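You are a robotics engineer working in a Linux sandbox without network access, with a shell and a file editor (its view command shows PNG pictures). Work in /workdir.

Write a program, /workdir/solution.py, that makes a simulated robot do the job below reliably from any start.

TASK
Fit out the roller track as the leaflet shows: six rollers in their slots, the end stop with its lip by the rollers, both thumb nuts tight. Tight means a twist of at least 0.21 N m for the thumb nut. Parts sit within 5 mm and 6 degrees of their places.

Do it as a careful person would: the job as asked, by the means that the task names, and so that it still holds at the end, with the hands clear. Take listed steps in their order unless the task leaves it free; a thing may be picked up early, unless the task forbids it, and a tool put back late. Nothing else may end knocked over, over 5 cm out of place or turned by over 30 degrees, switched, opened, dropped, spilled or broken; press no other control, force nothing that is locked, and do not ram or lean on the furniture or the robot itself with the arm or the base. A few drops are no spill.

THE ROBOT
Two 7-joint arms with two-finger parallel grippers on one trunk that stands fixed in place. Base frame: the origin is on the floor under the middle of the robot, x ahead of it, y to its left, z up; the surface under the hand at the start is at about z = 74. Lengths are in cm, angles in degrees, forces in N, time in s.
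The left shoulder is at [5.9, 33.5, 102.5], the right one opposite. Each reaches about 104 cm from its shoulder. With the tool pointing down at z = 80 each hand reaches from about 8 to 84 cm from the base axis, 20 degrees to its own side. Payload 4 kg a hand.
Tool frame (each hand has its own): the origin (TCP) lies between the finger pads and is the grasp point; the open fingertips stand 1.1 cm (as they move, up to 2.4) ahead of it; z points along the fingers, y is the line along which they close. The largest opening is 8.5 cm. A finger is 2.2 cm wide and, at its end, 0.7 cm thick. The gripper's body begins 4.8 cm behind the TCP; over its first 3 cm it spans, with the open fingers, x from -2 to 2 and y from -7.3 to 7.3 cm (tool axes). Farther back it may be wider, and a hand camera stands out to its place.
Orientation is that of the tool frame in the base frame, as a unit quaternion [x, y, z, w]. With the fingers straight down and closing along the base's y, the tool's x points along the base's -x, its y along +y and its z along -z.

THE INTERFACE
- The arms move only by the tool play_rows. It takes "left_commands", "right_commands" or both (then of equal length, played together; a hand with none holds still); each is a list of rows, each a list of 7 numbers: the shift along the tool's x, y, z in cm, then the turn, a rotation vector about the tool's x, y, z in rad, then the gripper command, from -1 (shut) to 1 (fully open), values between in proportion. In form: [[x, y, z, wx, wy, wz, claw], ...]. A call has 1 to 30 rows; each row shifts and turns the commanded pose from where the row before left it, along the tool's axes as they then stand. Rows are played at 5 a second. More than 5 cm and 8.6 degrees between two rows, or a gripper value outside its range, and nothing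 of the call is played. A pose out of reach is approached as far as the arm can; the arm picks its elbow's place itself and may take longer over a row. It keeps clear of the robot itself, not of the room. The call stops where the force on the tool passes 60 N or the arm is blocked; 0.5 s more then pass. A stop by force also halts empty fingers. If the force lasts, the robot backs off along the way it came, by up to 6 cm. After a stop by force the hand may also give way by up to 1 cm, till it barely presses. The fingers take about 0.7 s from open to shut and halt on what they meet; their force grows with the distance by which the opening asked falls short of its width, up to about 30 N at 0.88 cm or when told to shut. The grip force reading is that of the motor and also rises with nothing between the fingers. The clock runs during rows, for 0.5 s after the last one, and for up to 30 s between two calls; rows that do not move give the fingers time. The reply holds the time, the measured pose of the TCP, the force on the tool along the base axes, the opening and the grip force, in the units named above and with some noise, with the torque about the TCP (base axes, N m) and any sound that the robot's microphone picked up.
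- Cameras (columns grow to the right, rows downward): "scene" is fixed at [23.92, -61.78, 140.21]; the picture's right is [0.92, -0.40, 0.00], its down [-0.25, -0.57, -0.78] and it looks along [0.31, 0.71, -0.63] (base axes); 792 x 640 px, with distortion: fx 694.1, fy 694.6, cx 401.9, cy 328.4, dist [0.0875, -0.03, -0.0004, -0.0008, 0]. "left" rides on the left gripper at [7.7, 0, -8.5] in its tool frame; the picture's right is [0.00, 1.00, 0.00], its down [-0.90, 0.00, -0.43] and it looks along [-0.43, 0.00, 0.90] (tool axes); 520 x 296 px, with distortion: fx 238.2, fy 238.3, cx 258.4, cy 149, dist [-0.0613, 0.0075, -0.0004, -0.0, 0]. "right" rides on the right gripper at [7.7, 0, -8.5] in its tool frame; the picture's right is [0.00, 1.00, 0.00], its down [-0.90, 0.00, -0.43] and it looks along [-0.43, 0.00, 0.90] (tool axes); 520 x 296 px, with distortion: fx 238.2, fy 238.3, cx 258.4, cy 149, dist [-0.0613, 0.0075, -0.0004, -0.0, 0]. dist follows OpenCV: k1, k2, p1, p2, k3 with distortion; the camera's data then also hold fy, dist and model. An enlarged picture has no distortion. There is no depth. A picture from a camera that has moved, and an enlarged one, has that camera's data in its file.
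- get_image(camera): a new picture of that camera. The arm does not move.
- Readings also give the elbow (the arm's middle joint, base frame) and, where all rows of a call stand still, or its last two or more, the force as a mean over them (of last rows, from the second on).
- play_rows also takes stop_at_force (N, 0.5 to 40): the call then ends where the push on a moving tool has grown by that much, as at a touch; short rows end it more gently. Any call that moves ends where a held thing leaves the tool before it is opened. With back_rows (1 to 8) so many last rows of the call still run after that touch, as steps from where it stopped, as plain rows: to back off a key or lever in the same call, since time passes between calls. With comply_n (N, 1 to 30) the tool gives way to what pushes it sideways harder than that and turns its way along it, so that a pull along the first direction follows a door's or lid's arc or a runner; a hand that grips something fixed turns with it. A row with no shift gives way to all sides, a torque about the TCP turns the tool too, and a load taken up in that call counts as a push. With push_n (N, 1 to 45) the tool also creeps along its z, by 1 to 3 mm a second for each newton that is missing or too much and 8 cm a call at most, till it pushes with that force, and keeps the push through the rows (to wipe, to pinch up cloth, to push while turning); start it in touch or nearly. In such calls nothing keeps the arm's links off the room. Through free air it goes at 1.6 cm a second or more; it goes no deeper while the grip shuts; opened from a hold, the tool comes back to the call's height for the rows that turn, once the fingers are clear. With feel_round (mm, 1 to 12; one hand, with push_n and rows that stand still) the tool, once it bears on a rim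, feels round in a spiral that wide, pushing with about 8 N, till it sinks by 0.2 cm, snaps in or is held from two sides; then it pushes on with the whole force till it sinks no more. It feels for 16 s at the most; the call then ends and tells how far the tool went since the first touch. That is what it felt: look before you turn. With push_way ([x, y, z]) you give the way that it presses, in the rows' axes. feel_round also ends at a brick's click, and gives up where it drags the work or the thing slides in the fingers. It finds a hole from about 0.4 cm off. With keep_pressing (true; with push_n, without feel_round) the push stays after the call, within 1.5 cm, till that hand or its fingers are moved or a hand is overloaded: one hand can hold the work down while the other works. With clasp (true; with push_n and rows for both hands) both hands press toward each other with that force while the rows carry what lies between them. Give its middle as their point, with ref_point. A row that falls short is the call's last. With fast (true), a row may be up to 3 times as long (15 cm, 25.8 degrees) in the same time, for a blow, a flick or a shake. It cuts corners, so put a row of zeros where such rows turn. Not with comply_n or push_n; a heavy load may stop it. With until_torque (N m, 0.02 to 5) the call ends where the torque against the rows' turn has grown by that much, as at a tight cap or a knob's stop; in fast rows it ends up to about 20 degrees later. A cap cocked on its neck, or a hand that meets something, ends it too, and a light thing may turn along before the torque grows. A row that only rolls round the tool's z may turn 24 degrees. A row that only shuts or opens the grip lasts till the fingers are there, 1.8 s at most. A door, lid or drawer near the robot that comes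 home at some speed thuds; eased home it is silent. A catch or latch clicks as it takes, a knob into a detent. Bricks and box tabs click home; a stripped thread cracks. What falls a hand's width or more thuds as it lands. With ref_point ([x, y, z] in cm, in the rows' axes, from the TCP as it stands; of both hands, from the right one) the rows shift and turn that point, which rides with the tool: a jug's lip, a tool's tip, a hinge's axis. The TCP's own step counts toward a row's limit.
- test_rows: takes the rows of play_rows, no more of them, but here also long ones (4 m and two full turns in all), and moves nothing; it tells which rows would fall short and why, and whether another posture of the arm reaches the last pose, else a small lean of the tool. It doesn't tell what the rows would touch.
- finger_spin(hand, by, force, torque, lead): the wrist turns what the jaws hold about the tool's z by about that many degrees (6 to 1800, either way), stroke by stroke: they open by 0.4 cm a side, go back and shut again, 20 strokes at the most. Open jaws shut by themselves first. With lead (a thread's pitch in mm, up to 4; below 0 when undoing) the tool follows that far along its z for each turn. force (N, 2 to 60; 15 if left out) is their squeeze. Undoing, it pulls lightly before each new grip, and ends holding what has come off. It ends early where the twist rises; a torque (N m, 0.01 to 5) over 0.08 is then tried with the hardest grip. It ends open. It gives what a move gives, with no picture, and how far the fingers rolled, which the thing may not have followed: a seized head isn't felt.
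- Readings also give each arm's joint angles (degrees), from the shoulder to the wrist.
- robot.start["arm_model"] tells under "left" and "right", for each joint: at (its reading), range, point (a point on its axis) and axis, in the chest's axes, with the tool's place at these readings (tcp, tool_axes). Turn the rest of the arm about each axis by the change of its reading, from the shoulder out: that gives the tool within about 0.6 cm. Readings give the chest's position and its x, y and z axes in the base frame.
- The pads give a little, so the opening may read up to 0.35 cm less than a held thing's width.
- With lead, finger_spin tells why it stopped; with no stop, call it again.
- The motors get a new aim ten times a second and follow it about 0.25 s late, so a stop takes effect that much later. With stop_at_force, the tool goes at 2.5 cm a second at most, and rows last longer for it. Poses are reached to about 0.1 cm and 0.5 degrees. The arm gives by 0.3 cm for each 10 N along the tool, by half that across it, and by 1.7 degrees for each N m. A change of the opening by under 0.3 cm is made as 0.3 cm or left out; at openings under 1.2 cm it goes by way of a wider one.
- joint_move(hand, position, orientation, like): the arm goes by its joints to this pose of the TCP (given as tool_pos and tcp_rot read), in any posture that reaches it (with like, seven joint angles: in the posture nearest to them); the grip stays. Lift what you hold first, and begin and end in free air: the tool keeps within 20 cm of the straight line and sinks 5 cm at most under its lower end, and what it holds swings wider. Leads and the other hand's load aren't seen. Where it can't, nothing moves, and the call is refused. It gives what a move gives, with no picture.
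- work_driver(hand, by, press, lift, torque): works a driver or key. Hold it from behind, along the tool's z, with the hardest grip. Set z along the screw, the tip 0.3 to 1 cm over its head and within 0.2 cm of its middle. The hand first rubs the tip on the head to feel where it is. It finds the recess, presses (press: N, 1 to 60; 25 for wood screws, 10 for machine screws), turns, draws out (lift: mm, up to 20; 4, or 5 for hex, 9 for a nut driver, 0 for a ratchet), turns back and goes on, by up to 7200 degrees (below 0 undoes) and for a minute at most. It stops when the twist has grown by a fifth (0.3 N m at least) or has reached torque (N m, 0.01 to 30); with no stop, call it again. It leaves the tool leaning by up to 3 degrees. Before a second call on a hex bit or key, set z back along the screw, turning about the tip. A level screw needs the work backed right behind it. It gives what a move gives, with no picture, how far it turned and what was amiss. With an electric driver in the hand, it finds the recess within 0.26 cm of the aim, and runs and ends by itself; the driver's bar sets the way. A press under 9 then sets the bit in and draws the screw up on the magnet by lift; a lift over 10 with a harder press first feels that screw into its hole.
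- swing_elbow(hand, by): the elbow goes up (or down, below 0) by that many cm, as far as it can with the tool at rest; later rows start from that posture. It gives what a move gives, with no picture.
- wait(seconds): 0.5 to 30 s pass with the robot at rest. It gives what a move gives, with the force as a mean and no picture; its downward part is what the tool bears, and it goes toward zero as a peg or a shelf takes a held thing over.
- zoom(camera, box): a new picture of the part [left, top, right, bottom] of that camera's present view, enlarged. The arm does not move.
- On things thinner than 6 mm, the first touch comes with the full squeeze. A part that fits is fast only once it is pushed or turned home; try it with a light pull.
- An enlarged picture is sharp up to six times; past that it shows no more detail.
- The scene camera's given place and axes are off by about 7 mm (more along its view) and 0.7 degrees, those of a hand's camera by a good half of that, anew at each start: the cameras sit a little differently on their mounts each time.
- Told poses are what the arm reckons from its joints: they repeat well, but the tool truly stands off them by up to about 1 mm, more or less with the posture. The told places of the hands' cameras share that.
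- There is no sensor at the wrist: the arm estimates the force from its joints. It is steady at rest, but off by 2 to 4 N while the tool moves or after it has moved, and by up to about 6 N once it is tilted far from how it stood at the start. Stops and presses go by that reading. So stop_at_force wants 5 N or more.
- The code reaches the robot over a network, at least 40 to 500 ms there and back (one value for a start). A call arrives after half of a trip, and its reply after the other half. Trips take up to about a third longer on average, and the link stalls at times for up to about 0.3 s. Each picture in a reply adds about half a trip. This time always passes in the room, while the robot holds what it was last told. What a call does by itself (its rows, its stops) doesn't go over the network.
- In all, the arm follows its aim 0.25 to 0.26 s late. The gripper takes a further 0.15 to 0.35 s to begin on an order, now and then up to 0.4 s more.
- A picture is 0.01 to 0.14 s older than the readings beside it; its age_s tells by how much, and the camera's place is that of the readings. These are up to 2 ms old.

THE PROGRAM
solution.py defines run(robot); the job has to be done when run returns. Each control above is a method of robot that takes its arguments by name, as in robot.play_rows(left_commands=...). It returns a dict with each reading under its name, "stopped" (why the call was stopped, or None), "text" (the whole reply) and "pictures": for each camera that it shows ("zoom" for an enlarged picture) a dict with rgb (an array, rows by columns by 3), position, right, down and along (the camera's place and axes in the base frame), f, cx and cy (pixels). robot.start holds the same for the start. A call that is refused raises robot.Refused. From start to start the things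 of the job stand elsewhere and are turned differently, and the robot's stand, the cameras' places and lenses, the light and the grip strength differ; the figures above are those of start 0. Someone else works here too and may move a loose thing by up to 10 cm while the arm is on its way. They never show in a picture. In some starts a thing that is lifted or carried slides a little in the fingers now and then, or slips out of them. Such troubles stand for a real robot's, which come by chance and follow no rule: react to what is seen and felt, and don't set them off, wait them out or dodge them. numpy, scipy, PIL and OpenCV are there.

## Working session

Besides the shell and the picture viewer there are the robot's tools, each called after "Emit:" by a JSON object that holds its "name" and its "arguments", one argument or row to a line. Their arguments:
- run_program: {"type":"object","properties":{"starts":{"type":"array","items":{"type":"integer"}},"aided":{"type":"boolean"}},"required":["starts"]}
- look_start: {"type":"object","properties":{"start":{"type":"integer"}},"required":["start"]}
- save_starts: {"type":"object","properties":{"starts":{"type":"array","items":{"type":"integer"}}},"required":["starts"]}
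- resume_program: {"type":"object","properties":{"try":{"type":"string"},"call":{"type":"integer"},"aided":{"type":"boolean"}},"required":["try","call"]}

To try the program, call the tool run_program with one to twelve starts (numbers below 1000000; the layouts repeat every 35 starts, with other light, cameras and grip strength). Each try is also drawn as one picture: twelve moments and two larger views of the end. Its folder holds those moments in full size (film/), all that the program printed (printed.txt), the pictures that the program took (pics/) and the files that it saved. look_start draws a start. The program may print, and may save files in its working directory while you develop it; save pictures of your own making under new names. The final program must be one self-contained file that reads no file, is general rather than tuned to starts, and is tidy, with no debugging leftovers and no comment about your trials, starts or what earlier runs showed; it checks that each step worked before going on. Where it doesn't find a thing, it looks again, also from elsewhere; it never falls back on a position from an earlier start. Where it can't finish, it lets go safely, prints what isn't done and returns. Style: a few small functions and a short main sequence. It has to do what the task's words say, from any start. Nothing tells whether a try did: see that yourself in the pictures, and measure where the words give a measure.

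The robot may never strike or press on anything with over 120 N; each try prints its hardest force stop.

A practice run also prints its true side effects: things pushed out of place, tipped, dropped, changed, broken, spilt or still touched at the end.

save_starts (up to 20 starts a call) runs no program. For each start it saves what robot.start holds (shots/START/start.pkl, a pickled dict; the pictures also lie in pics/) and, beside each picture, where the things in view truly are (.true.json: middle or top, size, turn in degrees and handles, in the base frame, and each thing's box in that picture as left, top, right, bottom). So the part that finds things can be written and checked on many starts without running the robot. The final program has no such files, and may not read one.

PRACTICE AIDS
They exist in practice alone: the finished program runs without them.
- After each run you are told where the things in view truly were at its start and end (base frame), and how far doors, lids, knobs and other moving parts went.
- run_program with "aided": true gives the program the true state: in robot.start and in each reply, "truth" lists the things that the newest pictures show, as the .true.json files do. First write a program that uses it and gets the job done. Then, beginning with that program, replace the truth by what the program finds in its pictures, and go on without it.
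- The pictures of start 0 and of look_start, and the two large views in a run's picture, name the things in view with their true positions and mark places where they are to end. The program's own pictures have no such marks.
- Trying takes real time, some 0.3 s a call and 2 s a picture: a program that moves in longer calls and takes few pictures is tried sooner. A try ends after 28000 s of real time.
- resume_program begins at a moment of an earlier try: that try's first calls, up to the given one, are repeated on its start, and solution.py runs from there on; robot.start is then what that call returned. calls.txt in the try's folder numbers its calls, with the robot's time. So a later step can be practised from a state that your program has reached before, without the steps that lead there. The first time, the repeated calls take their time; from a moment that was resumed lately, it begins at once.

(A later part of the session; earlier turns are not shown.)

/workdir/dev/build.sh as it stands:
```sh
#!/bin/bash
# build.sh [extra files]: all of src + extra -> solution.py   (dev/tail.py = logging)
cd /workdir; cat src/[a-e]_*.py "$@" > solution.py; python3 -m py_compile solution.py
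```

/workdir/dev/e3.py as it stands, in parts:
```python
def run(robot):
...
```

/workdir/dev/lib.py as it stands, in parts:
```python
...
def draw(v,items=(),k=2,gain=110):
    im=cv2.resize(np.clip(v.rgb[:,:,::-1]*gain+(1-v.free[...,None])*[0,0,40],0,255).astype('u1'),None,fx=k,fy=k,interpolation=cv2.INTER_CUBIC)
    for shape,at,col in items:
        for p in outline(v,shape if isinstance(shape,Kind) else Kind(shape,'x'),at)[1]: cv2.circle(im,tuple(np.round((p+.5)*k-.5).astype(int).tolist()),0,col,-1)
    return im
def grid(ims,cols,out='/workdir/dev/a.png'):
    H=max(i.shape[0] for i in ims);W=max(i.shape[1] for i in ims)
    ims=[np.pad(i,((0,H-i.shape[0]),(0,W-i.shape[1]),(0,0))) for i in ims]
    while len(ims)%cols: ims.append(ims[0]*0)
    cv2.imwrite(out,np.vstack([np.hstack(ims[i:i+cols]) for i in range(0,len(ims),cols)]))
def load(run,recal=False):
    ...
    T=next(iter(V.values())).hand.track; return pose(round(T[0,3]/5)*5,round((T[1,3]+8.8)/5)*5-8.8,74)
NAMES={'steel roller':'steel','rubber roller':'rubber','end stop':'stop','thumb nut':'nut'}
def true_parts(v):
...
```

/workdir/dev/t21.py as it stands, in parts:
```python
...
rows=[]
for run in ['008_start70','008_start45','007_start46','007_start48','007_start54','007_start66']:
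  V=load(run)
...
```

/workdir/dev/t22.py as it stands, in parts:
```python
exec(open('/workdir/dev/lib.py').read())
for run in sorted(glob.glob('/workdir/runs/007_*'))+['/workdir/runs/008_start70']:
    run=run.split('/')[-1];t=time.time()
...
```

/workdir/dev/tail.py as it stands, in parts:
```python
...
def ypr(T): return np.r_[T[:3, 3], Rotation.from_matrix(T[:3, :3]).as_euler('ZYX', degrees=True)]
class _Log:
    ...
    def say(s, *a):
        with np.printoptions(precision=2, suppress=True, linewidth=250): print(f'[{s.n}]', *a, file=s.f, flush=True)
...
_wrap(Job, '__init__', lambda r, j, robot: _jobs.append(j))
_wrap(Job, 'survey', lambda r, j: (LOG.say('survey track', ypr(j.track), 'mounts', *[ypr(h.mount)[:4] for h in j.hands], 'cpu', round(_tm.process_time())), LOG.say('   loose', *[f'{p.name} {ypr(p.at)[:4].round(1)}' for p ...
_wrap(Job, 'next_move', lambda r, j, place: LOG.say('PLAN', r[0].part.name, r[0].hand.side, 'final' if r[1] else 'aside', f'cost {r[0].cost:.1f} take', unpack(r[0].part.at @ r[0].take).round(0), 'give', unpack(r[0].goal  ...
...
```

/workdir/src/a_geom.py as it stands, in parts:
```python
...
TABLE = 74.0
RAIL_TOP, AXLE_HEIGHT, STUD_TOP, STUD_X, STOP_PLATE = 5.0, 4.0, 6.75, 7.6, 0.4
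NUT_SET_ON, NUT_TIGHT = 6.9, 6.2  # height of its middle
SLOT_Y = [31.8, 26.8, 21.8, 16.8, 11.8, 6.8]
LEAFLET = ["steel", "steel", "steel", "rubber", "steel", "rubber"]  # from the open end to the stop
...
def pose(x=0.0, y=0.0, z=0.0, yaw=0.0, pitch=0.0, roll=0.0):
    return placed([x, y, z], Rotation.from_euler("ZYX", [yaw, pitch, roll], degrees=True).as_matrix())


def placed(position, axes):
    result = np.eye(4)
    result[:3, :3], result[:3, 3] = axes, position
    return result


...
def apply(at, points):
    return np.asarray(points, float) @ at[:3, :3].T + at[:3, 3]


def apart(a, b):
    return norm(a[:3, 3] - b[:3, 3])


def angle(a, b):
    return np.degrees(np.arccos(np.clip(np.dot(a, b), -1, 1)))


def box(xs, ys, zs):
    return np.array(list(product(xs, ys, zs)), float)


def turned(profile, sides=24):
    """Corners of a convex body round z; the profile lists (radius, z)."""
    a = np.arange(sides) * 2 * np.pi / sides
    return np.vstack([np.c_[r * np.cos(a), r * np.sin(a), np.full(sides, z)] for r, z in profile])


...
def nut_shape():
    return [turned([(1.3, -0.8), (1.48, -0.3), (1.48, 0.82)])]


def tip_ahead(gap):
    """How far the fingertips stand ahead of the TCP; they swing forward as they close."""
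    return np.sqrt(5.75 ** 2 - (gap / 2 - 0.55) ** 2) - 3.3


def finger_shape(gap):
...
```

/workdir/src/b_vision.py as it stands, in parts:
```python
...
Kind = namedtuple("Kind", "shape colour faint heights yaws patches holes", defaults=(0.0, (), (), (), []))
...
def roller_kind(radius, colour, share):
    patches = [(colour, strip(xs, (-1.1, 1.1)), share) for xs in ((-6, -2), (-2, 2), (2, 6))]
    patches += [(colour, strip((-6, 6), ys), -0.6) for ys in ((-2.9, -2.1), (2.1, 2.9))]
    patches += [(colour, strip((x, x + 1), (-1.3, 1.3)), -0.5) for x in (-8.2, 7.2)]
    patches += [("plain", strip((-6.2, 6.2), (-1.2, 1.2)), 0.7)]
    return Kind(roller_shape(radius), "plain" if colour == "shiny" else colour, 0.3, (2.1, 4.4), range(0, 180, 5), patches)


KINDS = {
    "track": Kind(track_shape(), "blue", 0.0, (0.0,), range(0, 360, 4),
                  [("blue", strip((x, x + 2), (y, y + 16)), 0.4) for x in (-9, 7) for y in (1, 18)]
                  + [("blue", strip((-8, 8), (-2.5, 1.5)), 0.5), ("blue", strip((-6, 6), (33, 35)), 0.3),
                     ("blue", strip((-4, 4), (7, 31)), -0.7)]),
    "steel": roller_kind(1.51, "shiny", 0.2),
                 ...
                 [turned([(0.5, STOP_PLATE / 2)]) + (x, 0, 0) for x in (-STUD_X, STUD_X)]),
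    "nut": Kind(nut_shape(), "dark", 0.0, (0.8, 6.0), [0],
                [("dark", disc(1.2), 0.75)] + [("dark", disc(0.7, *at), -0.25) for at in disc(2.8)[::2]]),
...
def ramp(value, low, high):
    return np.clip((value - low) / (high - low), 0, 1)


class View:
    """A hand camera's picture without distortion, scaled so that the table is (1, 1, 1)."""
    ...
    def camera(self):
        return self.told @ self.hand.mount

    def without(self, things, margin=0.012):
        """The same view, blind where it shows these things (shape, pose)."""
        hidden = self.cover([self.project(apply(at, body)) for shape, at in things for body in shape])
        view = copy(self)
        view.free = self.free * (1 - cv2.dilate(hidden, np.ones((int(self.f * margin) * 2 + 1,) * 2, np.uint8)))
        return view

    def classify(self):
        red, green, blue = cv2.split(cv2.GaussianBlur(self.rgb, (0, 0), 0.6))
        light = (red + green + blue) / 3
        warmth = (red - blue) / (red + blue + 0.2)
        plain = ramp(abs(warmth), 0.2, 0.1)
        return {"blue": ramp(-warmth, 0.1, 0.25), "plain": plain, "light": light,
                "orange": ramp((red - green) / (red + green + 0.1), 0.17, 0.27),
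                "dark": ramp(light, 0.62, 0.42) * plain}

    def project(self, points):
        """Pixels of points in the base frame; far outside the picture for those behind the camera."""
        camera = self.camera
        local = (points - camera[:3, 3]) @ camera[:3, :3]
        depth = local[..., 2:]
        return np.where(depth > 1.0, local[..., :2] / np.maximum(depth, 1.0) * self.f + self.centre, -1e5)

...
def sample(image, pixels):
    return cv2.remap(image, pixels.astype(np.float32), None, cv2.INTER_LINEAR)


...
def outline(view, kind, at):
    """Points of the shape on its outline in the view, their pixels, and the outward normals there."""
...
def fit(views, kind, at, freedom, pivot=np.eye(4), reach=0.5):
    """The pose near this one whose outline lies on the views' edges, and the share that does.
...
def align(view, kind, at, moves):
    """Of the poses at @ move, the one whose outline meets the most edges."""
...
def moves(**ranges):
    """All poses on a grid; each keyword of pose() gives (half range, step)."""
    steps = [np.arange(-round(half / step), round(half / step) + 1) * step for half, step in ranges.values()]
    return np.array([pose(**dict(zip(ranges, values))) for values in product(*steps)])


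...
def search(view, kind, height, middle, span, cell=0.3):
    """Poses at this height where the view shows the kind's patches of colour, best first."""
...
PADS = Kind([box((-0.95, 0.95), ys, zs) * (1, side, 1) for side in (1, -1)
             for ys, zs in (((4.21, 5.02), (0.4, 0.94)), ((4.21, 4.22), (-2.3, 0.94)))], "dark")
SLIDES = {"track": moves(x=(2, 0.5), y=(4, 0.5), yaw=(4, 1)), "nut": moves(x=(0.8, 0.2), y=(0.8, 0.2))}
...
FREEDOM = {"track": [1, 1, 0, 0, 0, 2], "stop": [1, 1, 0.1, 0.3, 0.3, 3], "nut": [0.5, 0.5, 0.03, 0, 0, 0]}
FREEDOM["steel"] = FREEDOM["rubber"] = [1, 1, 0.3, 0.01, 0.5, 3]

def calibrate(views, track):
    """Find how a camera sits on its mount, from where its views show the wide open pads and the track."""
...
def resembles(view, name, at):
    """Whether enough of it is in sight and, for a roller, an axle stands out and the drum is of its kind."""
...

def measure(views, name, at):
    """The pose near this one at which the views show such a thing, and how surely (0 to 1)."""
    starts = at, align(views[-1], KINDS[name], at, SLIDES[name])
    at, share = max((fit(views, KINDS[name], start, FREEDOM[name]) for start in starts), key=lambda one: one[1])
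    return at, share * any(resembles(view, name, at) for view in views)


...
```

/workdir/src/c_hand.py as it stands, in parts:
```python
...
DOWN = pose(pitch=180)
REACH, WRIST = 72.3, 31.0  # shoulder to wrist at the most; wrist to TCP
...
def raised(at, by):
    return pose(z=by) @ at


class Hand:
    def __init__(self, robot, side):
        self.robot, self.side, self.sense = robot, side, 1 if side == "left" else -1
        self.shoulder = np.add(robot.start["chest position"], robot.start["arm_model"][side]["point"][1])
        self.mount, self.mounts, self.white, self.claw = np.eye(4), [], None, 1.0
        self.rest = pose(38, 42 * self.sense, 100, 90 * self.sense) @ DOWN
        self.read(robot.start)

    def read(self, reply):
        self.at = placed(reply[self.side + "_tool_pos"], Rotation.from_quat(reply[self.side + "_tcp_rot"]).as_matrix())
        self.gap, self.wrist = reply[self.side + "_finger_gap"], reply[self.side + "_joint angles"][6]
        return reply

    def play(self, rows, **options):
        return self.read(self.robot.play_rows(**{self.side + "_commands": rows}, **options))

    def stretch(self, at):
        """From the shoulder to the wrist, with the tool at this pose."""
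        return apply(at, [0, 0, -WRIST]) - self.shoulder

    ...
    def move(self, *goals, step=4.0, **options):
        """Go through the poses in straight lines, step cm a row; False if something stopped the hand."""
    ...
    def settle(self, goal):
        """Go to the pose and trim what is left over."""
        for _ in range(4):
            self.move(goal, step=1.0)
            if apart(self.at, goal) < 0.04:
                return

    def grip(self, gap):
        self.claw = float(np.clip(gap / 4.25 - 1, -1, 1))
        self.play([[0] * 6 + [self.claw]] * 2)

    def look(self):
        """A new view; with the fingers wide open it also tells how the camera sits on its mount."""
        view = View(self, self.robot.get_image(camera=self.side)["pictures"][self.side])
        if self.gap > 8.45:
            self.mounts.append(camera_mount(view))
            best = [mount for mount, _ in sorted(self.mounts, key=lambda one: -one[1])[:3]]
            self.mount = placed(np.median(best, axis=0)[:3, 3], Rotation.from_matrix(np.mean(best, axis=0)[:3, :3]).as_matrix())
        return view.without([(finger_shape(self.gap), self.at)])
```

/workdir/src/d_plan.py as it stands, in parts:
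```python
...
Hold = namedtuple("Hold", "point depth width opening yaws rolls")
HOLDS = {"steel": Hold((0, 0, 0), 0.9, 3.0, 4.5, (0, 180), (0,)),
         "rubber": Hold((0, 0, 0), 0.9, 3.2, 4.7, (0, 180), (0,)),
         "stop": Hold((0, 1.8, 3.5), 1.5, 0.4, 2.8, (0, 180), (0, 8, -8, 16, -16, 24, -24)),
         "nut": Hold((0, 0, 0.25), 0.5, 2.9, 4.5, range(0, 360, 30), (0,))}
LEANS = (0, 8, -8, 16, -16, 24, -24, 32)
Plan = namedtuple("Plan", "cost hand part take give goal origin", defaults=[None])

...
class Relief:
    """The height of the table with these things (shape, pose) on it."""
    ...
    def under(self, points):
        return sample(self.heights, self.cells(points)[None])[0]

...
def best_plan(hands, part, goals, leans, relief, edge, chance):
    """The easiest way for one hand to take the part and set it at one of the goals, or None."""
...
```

View /workdir/dev/a.png

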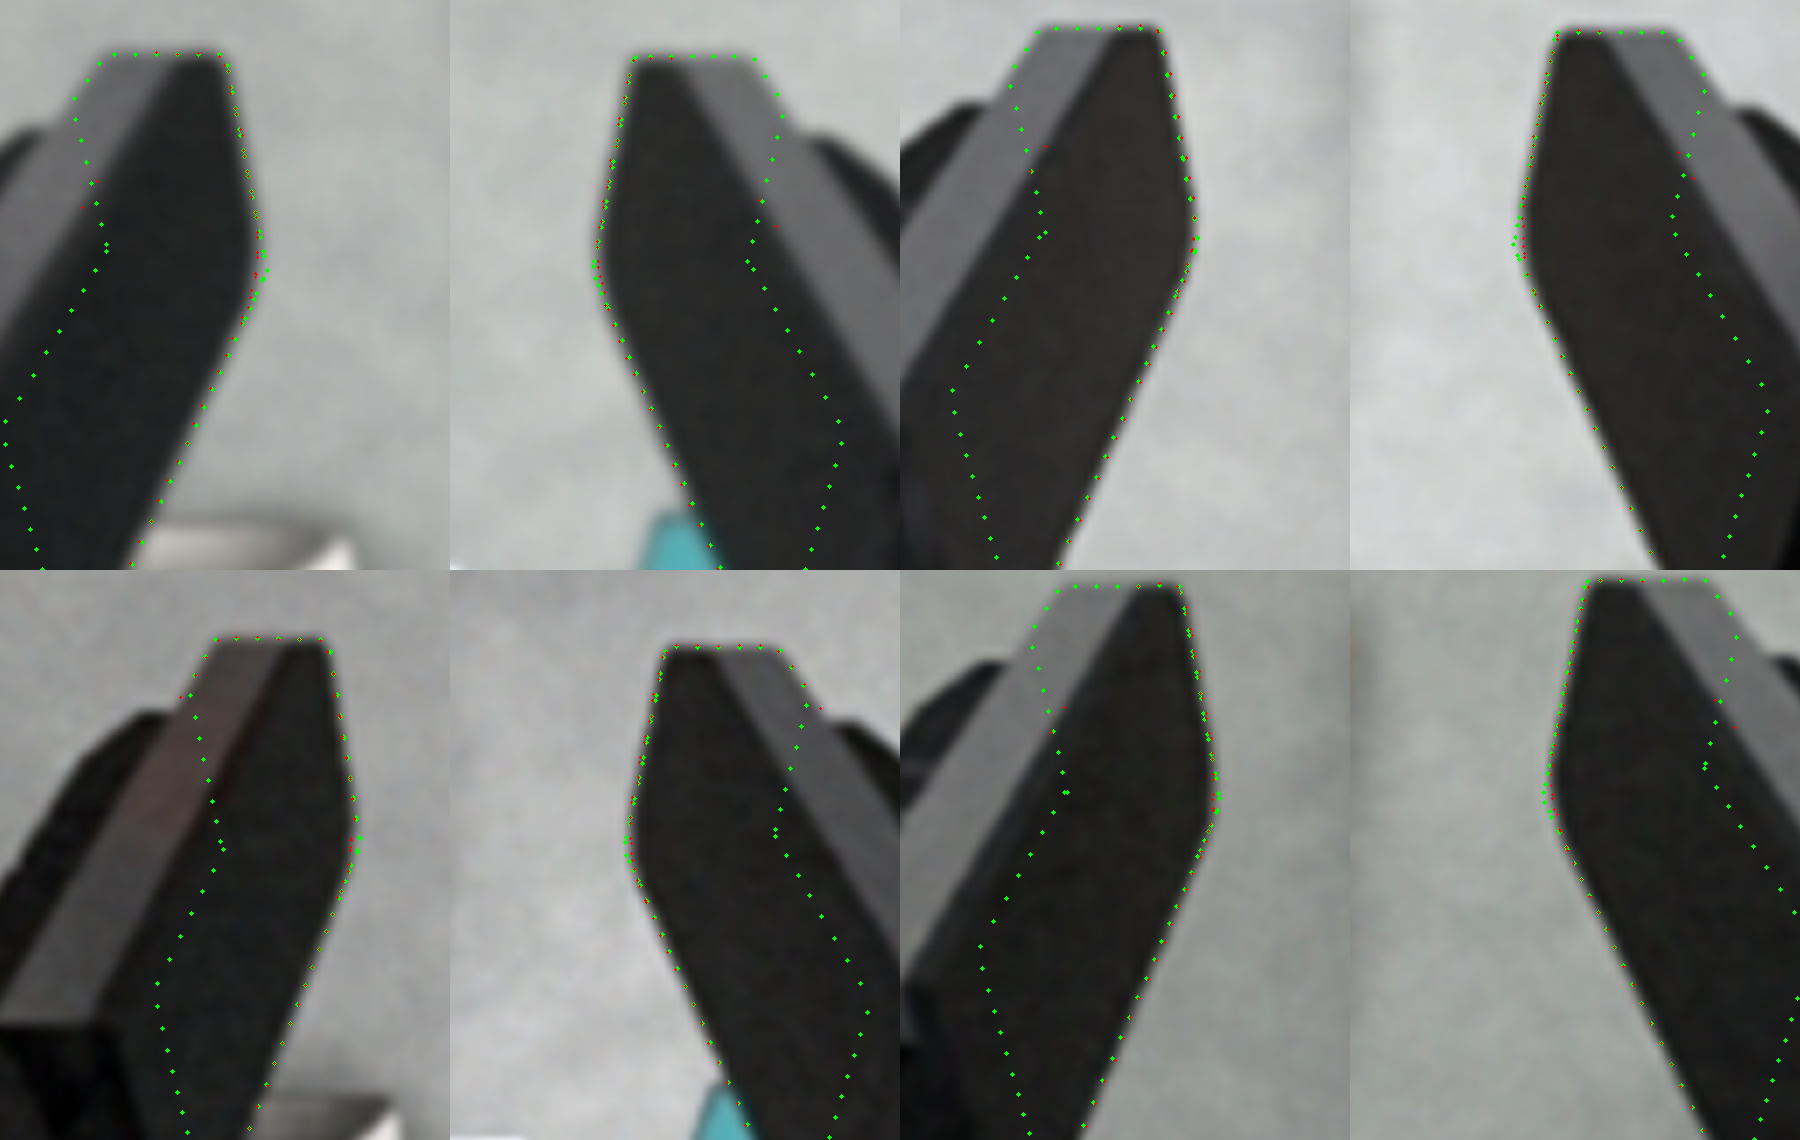

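```bash
cd /workdir && cat > dev/t20.py <<'E'
exec(open('/workdir/dev/lib.py').read())
V=load('008_start45',True)
K=Kind([turned([(1.48,-.3),(1.48,.8)]),turned([(.8,-.8),(.8,-.3)])],'dark')
ims=[]
for n,v in V.items():
    for t in v.truth or []:
        if t['name']=='thumb nut' and t['tilt']==180:
            at=pose(*t['centre'],0,180);c=v.project(at[None,:3,3])[0];d=norm(at[:3,3]-v.camera[:3,3])
            ang=angle((v.camera[:3,3]-at[:3,3])/d,[0,0,1])
            if d<27 and (40<c[0]<480) and (30<c[1]<230) and len(ims)<12 and (n<120 or d<20):
                k=int(d*.6);h=200//k
                im=draw(v,[],k,220);x,y=((c+.5)*k).astype(int)
                for q in outline(v,K,at)[1]: cv2.circle(im,tuple(np.round((q+.5)*k-.5).astype(int).tolist()),1,(0,255,0),-1)
                im=im[max(y-220,0):y+220,x-220:x+220].copy();cv2.putText(im,f'{n} {ang:.0f}',(5,20),0,.7,(0,255,255),2);ims.append(im)
grid(ims,4)
E
python3 dev/t20.py
```

```text
(no output)
```

View /workdir/dev/a.png

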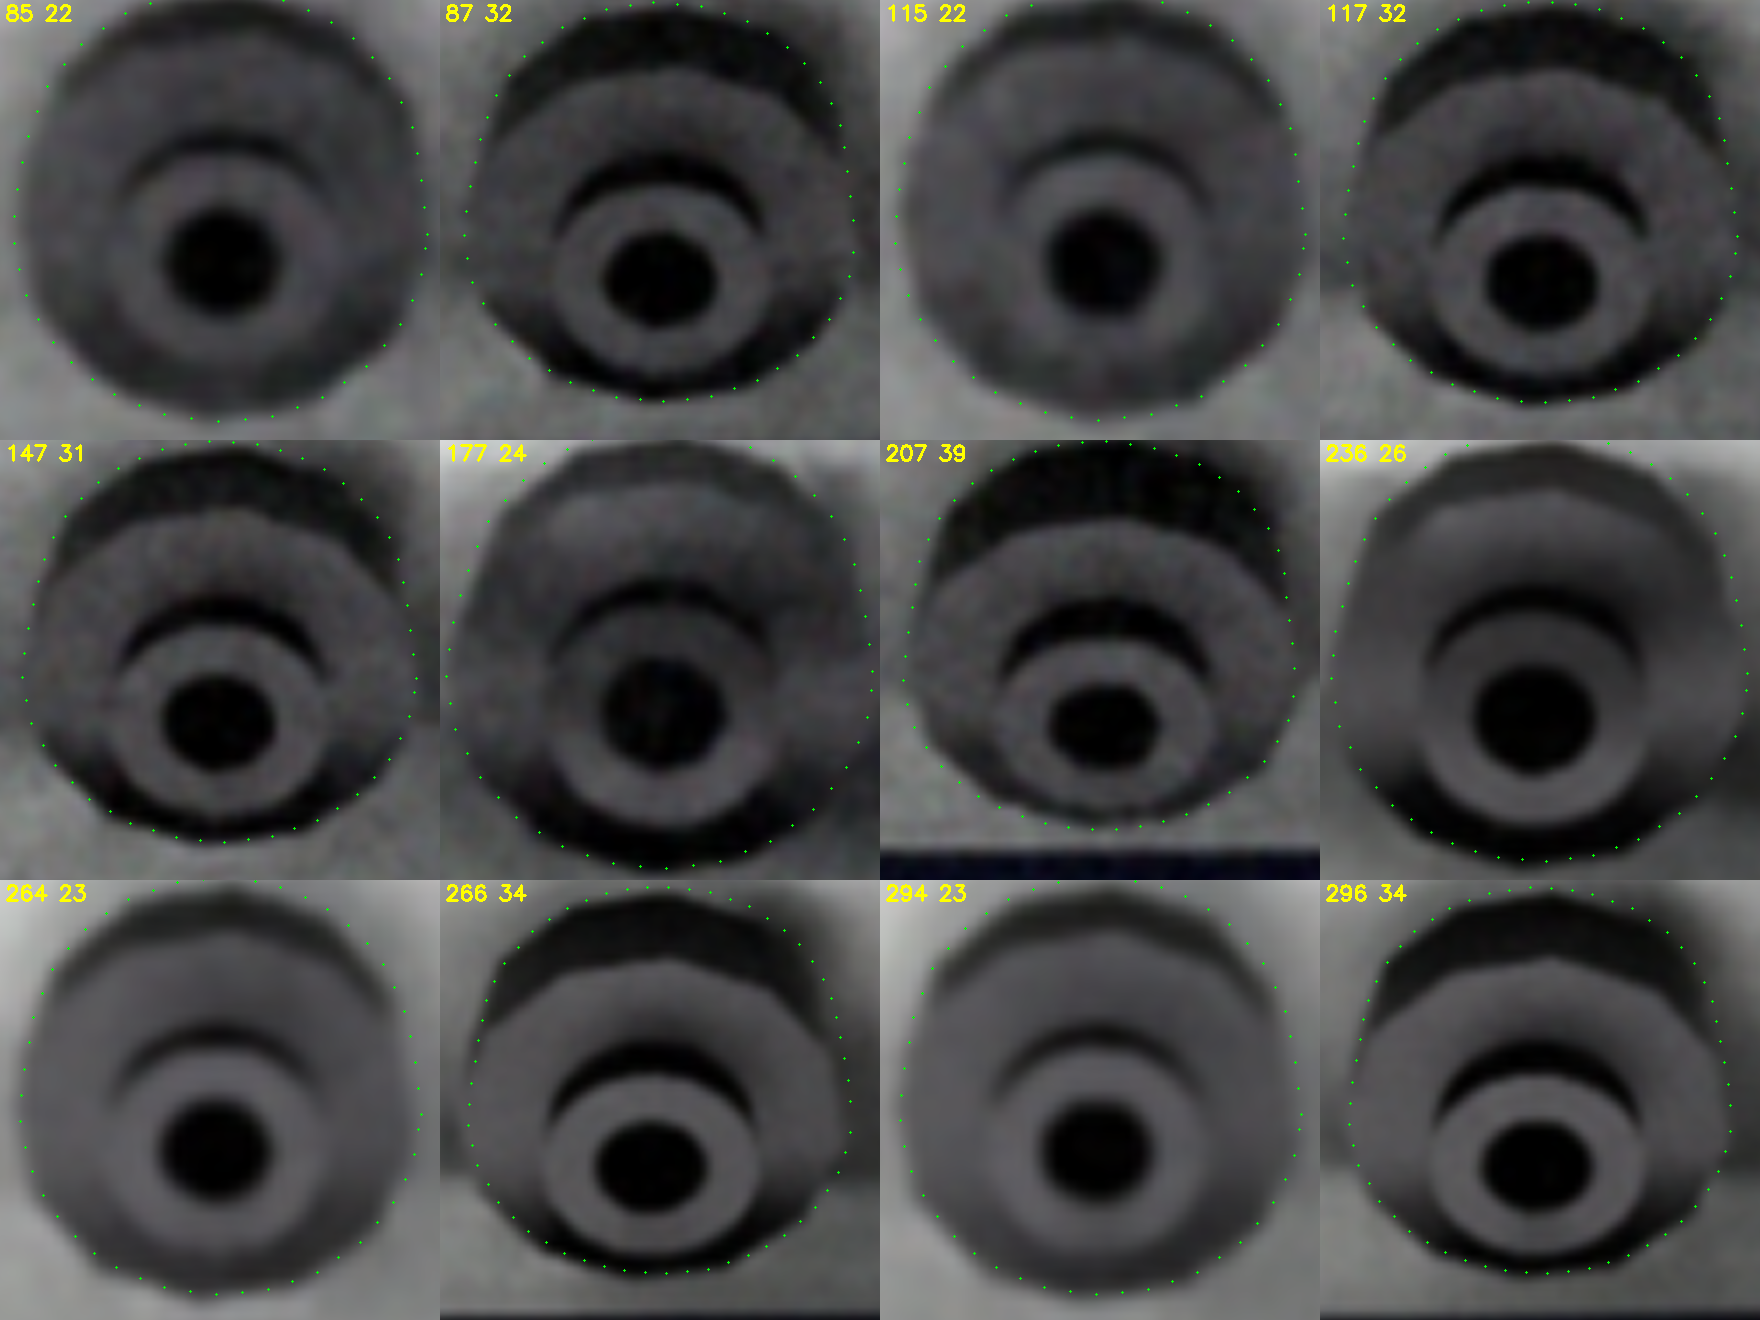

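```bash
cd /workdir && python3 - <<'E'
p='/workdir/src/a_geom.py'; s=open(p).read()
s=s.replace('''    return [turned([(1.3, -0.8), (1.48, -0.3), (1.48, 0.82)])]''','''    """Origin in the middle; the knob, and the hub under it."""
    return [turned([(1.47, -0.4), (1.47, 0.8)]), turned([(0.75, -0.8), (0.75, -0.4)], 12)]''')
open(p,'w').write(s)
p='/workdir/src/b_vision.py'; s=open(p).read()
s=s.replace('''                "dark": ramp(light, 0.62, 0.42) * plain}''','''                "dark": ramp(light, 0.62, 0.42) * plain, "shade": np.clip(-np.log(light + 0.02), 0, 2) * plain}''')
s=s.replace('"plain" if colour == "shiny" else colour','"plain" if colour == "shiny" else "shade"').replace('Kind(nut_shape(), "dark"','Kind(nut_shape(), "shade"').replace('(-2.3, 0.94)))], "dark")','(-2.3, 0.94)))], "shade")')
open(p,'w').write(s)
E
cat > dev/t23.py <<'E'
exec(open('/workdir/dev/lib.py').read())
# single-view measure of table parts in close views, start at truth + noise
rng=np.random.default_rng(0);rows={}
for run in['008_start70','008_start45']:
  V=load(run,True)
  for n,v in V.items():
    if not 2<v.gap<5: continue
    for t in v.truth or []:
        k=NAMES.get(t['name'])
        if not k or norm(np.subtract(t['centre'],v.tool[:3,3])[:2])>3.5 or v.tool[2,3]-t['centre'][2]<3: continue
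        at=pose(*np.subtract(t['centre'],[0,0,2.5 if k=='stop' else 0]),t['yaw']+(90 if k=='stop' else -90),0,t['tilt'] if k=='nut' else 0)
        a,sh=measure([v],k,pose(*rng.normal(0,.15,2))@at)
        print(run[-2:],n,k,t['tilt'],round(v.tool[2,3]-t['centre'][2],1),(a-at)[:3,3],round(sh,2))
E
python3 dev/t23.py | awk '{printf "%s%s", $0, (NR%2?"   |   ":"\n")}' | sed -E 's/ +/ /g'
```

```text
70 30 nut 0 10.2 [-0.08 -0.02 -0. ] 1.0 | 70 32 nut 0 3.7 [-0.06 -0.02 -0.01] 0.79
70 60 nut 0 10.2 [-0.15 -0.04 -0. ] 1.0 | 70 62 nut 0 3.6 [-0.12 -0.01 -0.01] 0.81
70 90 nut 0 9.9 [-0.11 -0.02 -0. ] 1.0 | 70 92 nut 0 3.5 [-0.13 -0.04 -0.01] 0.83
70 121 nut 0 10.0 [-0.11 -0.06 0. ] 1.0 | 70 123 nut 0 3.6 [-0.11 -0.09 0. ] 1.0
70 136 nut 0 10.1 [-0.01 0.02 -0. ] 1.0 | 70 139 steel 90 9.7 [-0.05 0. -0.1 ] 0.84
70 141 steel 90 3.0 [-0.06 -0.01 -0.08] 0.8 | 70 156 steel 90 9.7 [-0.09 0.04 -0.06] 0.8
70 159 steel 90 9.2 [-0.08 0.01 -0.12] 0.87 | 70 174 steel 90 9.5 [0.21 0.05 0.19] 0.61
70 178 steel 90 9.6 [-0.02 0.02 -0.13] 0.87 | 70 195 steel 90 9.5 [-0.03 0.03 -0.05] 0.71
70 198 steel 90 9.5 [-0.08 0.02 -0.13] 0.91 | 70 215 steel 90 9.5 [-0. -0.02 -0.08] 0.78
70 219 rubber 90 9.1 [-0.1 -0.02 -0.05] 0.91 | 70 249 rubber 90 9.4 [-0.05 0.01 -0.03] 0.89
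70 253 rubber 90 9.7 [-0.03 0.01 -0.09] 0.94 | 70 356 rubber 90 10.2 [-0.03 -0.04 -0.08] 0.91
70 370 rubber 90 9.5 [-0.04 0.04 -0.02] 0.62 | 70 375 stop 0 9.8 [-0.08 -0.09 -0.02] 0.94
70 377 stop 0 3.5 [-0.08 -0.08 -0.02] 0.93 | 70 405 nut 0 10.1 [-0.05 0.03 -0. ] 1.0
70 407 nut 0 3.4 [-0.01 0. -0.01] 0.84 | 70 425 nut 0 9.9 [ 0.01 0.02 -0.01] 0.78
70 428 nut 0 10.1 [-0.1 -0.01 -0. ] 1.0 | 70 430 nut 0 3.5 [-0.02 -0.04 -0.02] 0.98
70 531 nut 0 10.0 [-0.04 -0.01 -0. ] 1.0 | 70 533 nut 0 3.5 [-0.04 -0.01 -0. ] 0.98
70 633 nut 0 10.1 [ 0.03 -0.08 -0. ] 1.0 | 70 635 nut 0 3.5 [ 0.03 -0.07 -0.01] 1.0
45 30 stop 0 9.7 [ 0.03 -0.05 -0.06] 0.94 | 45 32 stop 0 3.4 [ 0.02 -0.03 -0.07] 0.93
45 51 nut 0 10.1 [-0.03 0.08 -0.01] 1.0 | 45 53 nut 0 3.6 [-0.02 0.07 -0. ] 0.72
45 85 nut 180 10.0 [ 0.04 -0.02 -0.01] 1.0 | 45 87 nut 180 3.2 [ 0.03 -0.02 -0.02] 0.74
45 115 nut 180 10.1 [ 0.03 -0.03 -0.01] 1.0 | 45 117 nut 180 3.1 [ 0.01 -0.03 -0.02] 0.81
45 145 nut 180 10.1 [ 0.05 0.01 -0.01] 1.0 | 45 147 nut 180 3.2 [-0.01 -0.01 -0.02] 0.75
45 175 nut 180 10.2 [ 0.01 -0.01 -0. ] 1.0 | 45 177 nut 180 3.7 [-0.03 -0.02 -0.01] 0.82
45 205 nut 180 10.1 [ 0.03 -0.03 -0.01] 1.0 | 45 207 nut 180 3.3 [ 0.06 -0.05 -0.02] 0.89
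45 234 nut 180 10.2 [-0.04 0.04 -0.01] 1.0 | 45 236 nut 180 3.6 [-0.05 0.02 -0.02] 0.8
45 264 nut 180 10.1 [-0.04 0.04 -0.01] 1.0 | 45 294 nut 180 10.1 [-0.04 0.03 -0.01] 1.0
45 324 nut 180 10.2 [-0.04 0.05 -0.01] 1.0 | 45 326 nut 180 3.6 [-0.08 0.03 -0.01] 0.77
45 355 nut 180 10.1 [ 0. -0.06 -0.01] 1.0 | 45 357 nut 180 3.8 [-0.07 -0.08 -0.01] 0.73
```

```bash
cd /workdir && python3 - <<'E'
p='/workdir/src/c_hand.py'; s=open(p).read()
s=s.replace("self.mount, self.mounts, self.white, self.claw = np.eye(4), [], None, 1.0","self.mount, self.white, self.claw = np.eye(4), None, 1.0")
a=s.index('    def look(self)')
s=s[:a]+'''    def spin(self, by, torque):
        """Turn what lies between the fingers down a thread; True if it took the torque. The fingers end open."""
        reply = self.read(self.robot.finger_spin(hand=self.side, by=by, force=15, torque=torque, lead=THREAD * 10))
        self.claw = self.gap / 4.25 - 1
        return "rose to the torque" in (reply["stopped"] or "")

    def feel_in(self):
        """Bearing on a stud, feel round until the hole drops over it."""
        self.play([[0] * 6 + [self.claw]] * 2, push_n=7, feel_round=5)

    def look(self):
        view = View(self, self.robot.get_image(camera=self.side)["pictures"][self.side])
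        return view.without([(finger_shape(self.gap), self.at)])
'''
open(p,'w').write(s)
p='/workdir/src/a_geom.py'; s=open(p).read()
s=s.replace("NUT_SET_ON, NUT_TIGHT = 6.9, 6.2  # height of its middle","NUT_SET_ON, NUT_TIGHT, THREAD = 6.9, 6.2, 0.125  # heights of its middle, and the pitch")
open(p,'w').write(s)
p='/workdir/src/d_plan.py'; s=open(p).read()
s=s.replace('Hold((0, 0, 0), 0.9, 3.0, 4.5','Hold((0, 0, 0), 1.05, 3.0, 4.5').replace('Hold((0, 0, 0), 0.9, 3.2, 4.7','Hold((0, 0, 0), 1.05, 3.1, 4.6').replace('(0, 1.8, 3.5), 1.5,','(0, 1.8, 3.3), 1.6,')
s=s.replace('LEANS = (0, 8, -8, 16, -16, 24, -24, 32)','LEANS = (0, 8, -8, 16, -16, 24, -24, 32)').replace('"cost hand part take give goal origin", defaults=[None])','"cost hand part take give goal")')
open(p,'w').write(s)
p='/workdir/src/b_vision.py'; s=open(p).read()
a=s.index('def measure(')
s=s[:a]+'''def measure(view, name, at):
    """The pose near this one at which the view shows such a thing, and how surely (0 to 1)."""
    starts = at, align(view, KINDS[name], at, SLIDES[name])
    at, share = max((fit([view], KINDS[name], start, FREEDOM[name]) for start in starts), key=lambda one: one[1])
    return at, share * resembles(view, name, at)


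def detect(views, name, heights, middle, span):
    """The poses at which the views show such a thing, the surest first."""
    seen = []
    for view, height in product(views, heights):
        for guess in search(view, KINDS[name], height, middle, span, 0.5 if name == "track" else 0.3):
            turns = (0, 180) if name == "stop" else (0,)
            seen.append(max((measure(view, name, guess @ pose(yaw=turn)) for turn in turns), key=lambda one: one[1]))
    seen = [(at, share) for at, share in seen if share > 0.6]
    seen.sort(key=lambda one: -one[1] - sum(share - 0.5 for at, share in seen if apart(at, one[0]) < 1))
    return [at for k, (at, _) in enumerate(seen) if all(apart(at, other) > 2.5 for other, _ in seen[:k])]


def locate(views, name, at):
    """The pose near this one on which all views agree, now free in height too."""
    return fit(views, KINDS[name], at, np.maximum(FREEDOM[name], [0, 0, 0.5, 0, 0, 0]), reach=0.6)[0]
'''
s=s.replace('FREEDOM["steel"] = FREEDOM["rubber"] = [1, 1, 0.3, 0.01, 0.5, 3]','FREEDOM["steel"] = FREEDOM["rubber"] = [1, 1, 0.1, 0, 0.4, 3]')
open(p,'w').write(s)
E
cat > src/e_job.py <<'E'


# ---------------------------------------------------------------- the job

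# at: the part's place in the track's frame; clear: from this far above, it touches nothing yet
Place = namedtuple("Place", "name at clear yaws")
STEPS = [Place(name, pose(0, y, AXLE_HEIGHT), 3.0, (0, 180))
         for name in ("steel", "rubber") for y, wanted in zip(SLOT_Y, LEAFLET) if wanted == name]
STEPS += [Place("stop", pose(z=RAIL_TOP), STUD_TOP - RAIL_TOP + 0.4, (0,))]
STEPS += [Place("nut", pose(x, 0, NUT_SET_ON), 1.1, range(0, 360, 30)) for x in (STUD_X, -STUD_X)]
OUTLOOKS = [(-10, 6, 26, 15, 0), (0, 29, 24, 90, 0), (0, 5, 22, 90, 0), (3, 17, 24, 180, 25), (3, 4, 14.5, 180, 0)]
SLIPS = {"nut": moves(x=(0.8, 0.1), z=(0.8, 0.1))}
SLIPS["steel"] = SLIPS["rubber"] = SLIPS["stop"] = moves(x=(2, 0.25), z=(1.5, 0.25), pitch=(30, 3))
NEAR_MISSES = [0, 0, 0.2, -0.2, 0.1, -0.1, 0.35, -0.35]
CRUISE = TABLE + 14.5


class Setback(Exception):
    """A move went otherwise than meant."""


class Part:
    def __init__(self, name, at):
        self.name, self.at = name, at


def shapes(parts):
    return [(KINDS[part.name].shape, part.at) for part in parts]


def sits_at(name, at, goal):
    miss = inv(goal) @ at
    high, tilt = (0.6, 0.07) if name in LEAFLET else (0.35, 0.045)
    return -0.9 < miss[2, 3] < high and norm(miss[:2, 3]) < 0.55 and (name == "nut" or abs(miss[2, 0]) < tilt)


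class Job:
    def __init__(self, robot):
        self.robot, self.hands = robot, [Hand(robot, side) for side in ("left", "right")]
        self.track, self.views, self.loose, self.fitted = None, [], [], []
        self.random, self.setbacks, self.origin = np.random.default_rng(0), 0, None

    def go(self, hand, *goals, **options):
        if not hand.move(*map(hand.drawn_in, goals), **options):
            raise Setback("the hand was stopped on its way")

    def travel(self, hand, goal, via=()):
        """Go there over the work with the other hand at rest, and keep back from the leaflet while turning."""
        other = self.hands[hand.sense > 0]
        if apart(other.at, other.rest) > 3:
            self.go(other, *self.route(other.at, other.rest))
        self.go(hand, *self.route(hand.at, goal, via))

    def route(self, start, goal, via=()):
        ends = [raised(at, max(CRUISE - at[2, 3], 0)) for at in (start, goal)]
        limit = np.inf if self.track is None else self.track[0, 3] + 12.5
        middle = [ends[0], *(placed([x, y, ends[1][2, 3]], at[:3, :3]) for (x, y), at in zip(via, ends)), ends[1]]
        lift = raised(start, min(ends[0][2, 3] - start[2, 3], 3))
        return [lift, ends[0], *(pose(x=min(limit - at[0, 3], 0)) @ at for at in middle), ends[1], goal]

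    def find_track(self):
        hand = self.hands[0]
        for x, y in ((53, 8), (60, -5), (45, 25), (45, -10)):
            self.travel(hand, pose(x, y, 104) @ DOWN)
            if found := detect([hand.look()], "track", [0], (62, -5), (25, 35)):
                self.track = found[0]
                return
        raise Setback("the track is not to be seen")

    def look_round(self, hand, shift):
        hand.grip(8.5)
        for x, y, z, yaw, lean in OUTLOOKS:
            outlook = pose(x + shift[0] - abs(shift[0]) / 2, 16 + (y + shift[1]) * hand.sense, z, yaw * hand.sense)
            self.travel(hand, self.track @ outlook @ DOWN @ pose(pitch=lean))
            yield hand.look()

    def survey(self):
        """Look over the table with both hands and find the parts that are not yet fitted."""
        shift = self.random.uniform(-1, 1, 2) * min(2 * self.setbacks, 6)
        left, right = (list(self.look_round(hand, shift)) for hand in self.hands)
        if not self.views:
            calibrate(left, self.track)
            calibrate(right, self.track)
            self.track = fit(left + right, KINDS["track"], self.track, FREEDOM["track"], reach=1.0)[0]
        self.views, self.loose = [view.without(shapes(self.fitted)) for view in left + right], []
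        for name, count in Counter(place.name for place in STEPS[len(self.fitted):]).items():
            for heights in (KINDS[name].heights[:1], KINDS[name].heights):
                found = detect(self.views, name, heights, apply(self.track, [2, 16, 0])[:2], (28, 56))
                if len(found) >= count:
                    break
            self.loose += [Part(name, locate(self.views, name, at)) for at in found[:count]]

    def relief(self, but):
        return Relief(shapes(part for part in [Part("track", self.track), *self.fitted, *self.loose] if part is not but))

    def plan(self, part, goals, leans=LEANS):
        return best_plan(self.hands, part, goals, leans, self.relief(part), self.track[0, 3] + 17,
                         lambda: self.random.uniform(0, min(self.setbacks, 3)))

    def is_bare(self, points):
        """Whether some view shows nothing but the table at these points."""
        return any(sample(view.classes["plain"] * (1 - view.classes["dark"]) * view.free, view.project(points)[None]).mean() > 0.97
                   for view in self.views)

    def plan_aside(self, part):
        """A plan to a bare spot in front of the track that both hands reach."""
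        corners, relief, spots = np.vstack(KINDS[part.name].shape), self.relief(part), []
        patch = box(*(np.arange(-half - 2.5, half + 2.6, 1.0) for half in corners.max(axis=0)[:2]), [corners[:, 2].min()])
        for x, y in product((-14.5, -17.5, -20.5), range(-12, 36, 3)):
            spot = self.track @ pose(x, y, -corners[:, 2].min(), 90)
            if (all(norm(hand.stretch(raised(spot, 6) @ DOWN)) < REACH - 1 for hand in self.hands)
                    and relief.under(apply(spot, patch)).max() < TABLE + 0.1 and self.is_bare(apply(spot, patch))):
                spots.append(spot)
        spots.sort(key=lambda spot: apart(spot, self.track))
        return self.plan(part, [spot @ pose(yaw=yaw) for spot in spots[:3] for yaw in (0, 180)])

    def next_move(self, place):
        """The plan to carry out next, and whether it ends at the place; parts in the frame go out first."""
        parts = [part for part in self.loose if part.name == place.name]
        goals = [self.track @ place.at @ pose(yaw=yaw) for yaw in place.yaws]
        for leans in ((0,), (0, 9, -9)) if place.name == "nut" else (LEANS,):
            if plan := min(filter(None, (self.plan(part, goals, leans) for part in parts)), key=lambda plan: plan.cost, default=None):
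                break
        inside = [part for part in self.loose if place.name != "nut" and not (plan and part is plan.part)
                  and (abs(apply(inv(self.track), part.at[:3, 3])[:2] - (0, 16)) < (8, 19)).all()]
        if plan and not inside:
            return plan, True
        for part in inside or sorted(parts, key=lambda part: -part.at[0, 3]):
            if plan := self.plan_aside(part):
                return plan, False
        raise Setback("no such part is in sight and within reach")

    def pick(self, plan):
        """Grip the part, checking on the way down that it is still there."""
        hand, part, hold, views = plan.hand, plan.part, HOLDS[plan.part.name], []
        hand.grip(hold.opening)
        self.travel(hand, raised(part.at @ plan.take, 8))
        for height in (1.5, 0):
            views.append(hand.look())
            at, share = measure(views[-1], part.name, part.at)
            if share < 0.45 or apart(at, part.at) > 1.5:
                raise Setback("the part is not where it was")
            part.at = fit(views, KINDS[part.name], at, FREEDOM[part.name], reach=0.25)[0]
            hand.move(raised(part.at @ plan.take, height), step=0.7, stop_at_force=10)
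            if apart(hand.at, raised(part.at @ plan.take, height)) > 0.5:
                raise Setback("the fingers met something")
        hand.grip(0)
        self.origin = hand.at
        if abs(hand.gap - hold.width) > 0.25:
            raise Setback("the grip missed the part")

    def sight(self, plan, held):
        """From one view: the part's pose in the tool's frame, and the goal's pose as the track shows there."""
        hand, name, kind, hold = plan.hand, plan.part.name, KINDS[plan.part.name], HOLDS[plan.part.name]
        if abs(hand.gap - hold.width) > 0.25:
            raise Setback("the part has slipped out")
        view, pads = hand.look(), inv(held) @ pose(z=tip_ahead(hold.width) - hold.depth)
        starts = hand.at @ held, align(view, kind, hand.at @ held, pads @ SLIPS[name] @ inv(pads))
        fits = [fit([view], kind, start, [0.15, 0.02, 0.06, 0.1, 0.6 * (name != "nut"), 0.1], pads, 0.3) for start in starts]
        at, share = fits[int(fits[1][1] > fits[0][1] + 0.1)]
        if share < 0.4:
            raise Setback("the part sits askew in the fingers")
        view = view.without([(kind.shape, at), *shapes(self.fitted)])
        near = pose(*apply(inv(self.track), at[:3, 3]))
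        track = fit([view], KINDS["track"], self.track, [0.1, 0.1, 0, 0, 0, 0.1], near, 0.3)[0]
        return inv(hand.at) @ at, track @ inv(self.track) @ plan.goal

    def detour(self, plan):
        """Points that lead a nut beside the rollers to its stud, as it could fall between them."""
        (x, y, _), goal = (apply(inv(self.track), at[:3, 3]) for at in (plan.part.at, plan.goal))
        if plan.part.name != "nut" or not self.fitted or y < 0 or abs(goal[0]) > 9:
            return []
        return apply(self.track, [(np.copysign(12, x), y, 0), (np.copysign(12, x), -1.5, 0)])[:, :2]

    def set_in(self, plan, clear, on_studs):
        """Carry the part to its goal and lower it until it is seen to sit there."""
        hand, above = plan.hand, plan.goal @ plan.give
        self.travel(hand, raised(above, max(CRUISE - above[2, 3], clear + 2)), self.detour(plan))
        held, goal = self.sight(plan, inv(plan.give))
        for offset in NEAR_MISSES:
            self.go(hand, raised(goal @ inv(held), clear + 1), raised(goal @ inv(held), clear), step=1.0)
            held, goal = self.sight(plan, held)
            seat = goal @ pose(x=offset) @ inv(held)
            hand.settle(raised(seat, clear))
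            hand.move(raised(seat, -0.3), step=0.3, stop_at_force=7)
            if on_studs and hand.at[2, 3] > seat[2, 3] + 0.3:
                hand.feel_in()
            held, goal = self.sight(plan, held)
            if sits_at(plan.part.name, hand.at @ held, goal):
                plan.part.at = hand.at @ held
                return
            hand.move(raised(hand.at, seat[2, 3] + clear + 1 - hand.at[2, 3]), step=0.5)
        raise Setback("the part does not go in")

    def tighten(self, plan):
        """Spin the nut down its stud until it takes the torque, and snug it up."""
        hand, start = plan.hand, plan.hand.at
        upright = angle(start[:3, 2], [0, 0, -1]) < 3
        for stroke in range(6 if upright else 40):
            if not upright:
                hand.move(raised(start, max(-THREAD * stroke / 4, NUT_TIGHT - NUT_SET_ON)) @ pose(yaw=-45), step=2)
            if hand.spin(1800 if upright else 90, 0.25) and start[2, 3] - hand.at[2, 3] > 0.4:
                hand.spin(60, 0.4)
                plan.part.at = raised(plan.goal, NUT_TIGHT - NUT_SET_ON)
                return
        raise Setback("the nut does not come tight")

    def release(self, plan):
        """Let go, rise, and see that the part has stayed."""
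        hand, part = plan.hand, plan.part
        hand.grip(max(HOLDS[part.name].width + 0.7, hand.gap))
        self.go(hand, raised(hand.at, 3), raised(hand.at, 8), step=1.5)
        goal = raised(plan.goal, part.at[2, 3] - plan.goal[2, 3]) if part.name == "nut" else plan.goal
        part.at, share = measure(hand.look(), part.name, goal)
        if share < 0.4 or not sits_at(part.name, part.at, goal):
            raise Setback("the part has not stayed where it was put")

    def let_go(self, plan):
        """After a setback: put back what the hand still holds, and open it."""
        hand = plan.hand
        if hand.claw == -1 and hand.gap > 0.2 and apart(hand.at, self.origin) > 0.5:
            self.travel(hand, raised(self.origin, 7))
            hand.move(self.origin, step=0.4, stop_at_force=12)
        hand.grip(max(HOLDS[plan.part.name].opening, hand.gap))

    def fit_part(self, place):
        """Bring a part to this place; after a setback look again and try anew."""
        self.setbacks = 0
        while self.setbacks < TRIES:
            plan = None
            try:
                plan, final = self.next_move(place)
                self.pick(plan)
                self.set_in(plan, place.clear if final else 1.0, final and place.name not in LEAFLET)
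                if final and place.name == "nut":
                    self.tighten(plan)
                self.release(plan)
                if final:
                    self.loose.remove(plan.part)
                    self.fitted.append(plan.part)
                    return
            except Setback as why:
                print(f"{place.name}: {why}")
                self.setbacks += 1
                if plan:
                    self.let_go(plan)
                self.survey()
        raise Setback("no try worked")


TRIES = 3


def run(robot):
    job = Job(robot)
    try:
        job.find_track()
        job.survey()
        for place in STEPS:
            job.fit_part(place)
    except Setback as why:
        print(f"Not done ({why}):", ", ".join(place.name for place in STEPS[len(job.fitted):]))
    job.travel(job.hands[0], job.hands[0].rest)
E
python3 - <<'E'
p='/workdir/dev/tail.py'; s=open(p).read()
s=s.replace("LOG.say('   loose', *[f'{p.name} {ypr(p.at)[:4].round(1)}' for p in j.loose])","LOG.say('   loose', *[f'{p.name} {ypr(p.at)[:5].round(1)}' for p in j.loose])")
open(p,'w').write(s)
E
dev/build.sh dev/tail.py; python3 -c "
import json;print(json.load(open('/workdir/dev/frames.json')))" | cut -c1-1500
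```

```text
{'0': [59.5, -9.0, 1.5000000000000002], '1': [59.5, -9.5, 0.0], '2': [59.5, -8.5, 0.0], '3': [59.0, -8.5, 0.0], '4': [59.5, -9.0, 0.0], '5': [64.5, -8.5, 0.0], '6': [59.0, 1.0, 0.0], '7': [59.5, -19.5, 0.0], '8': [59.0, -9.0, -1.5000000000000002], '9': [59.5, -8.5, 0.0], '10': [59.0, -9.0, 0.0], '11': [64.5, -14.5, 0.0], '12': [59.0, -13.0, 0.0], '13': [64.5, -18.5, 0.0], '14': [64.0, -13.5, 0.0], '15': [60.0, -4.0, 0.0], '16': [59.0, -9.0, 0.0], '17': [59.5, -9.0, 0.0], '18': [59.0, 0.5, 0.0], '19': [60.0, -14.0, 1.5000000000000002], '20': [64.5, -19.0, 1.5000000000000002], '21': [59.5, -18.5, 0.0], '22': [59.5, -4.0, 0.0], '23': [64.0, -13.5, -1.5000000000000002], '24': [69.5, -9.0, 0.0], '25': [59.0, -14.0, 0.0], '26': [59.5, -8.5, 0.0], '27': [59.0, -4.0, 0.0], '28': [64.5, -14.5, 0.0], '29': [59.5, -9.0, 0.0], '30': [59.5, -9.0, 0.0], '31': [64.5, -13.5, -1.5000000000000002], '32': [59.5, -9.0, 0.0], '33': [59.5, -9.5, 0.0], '34': [59.0, -9.5, -1.5000000000000002]}
```

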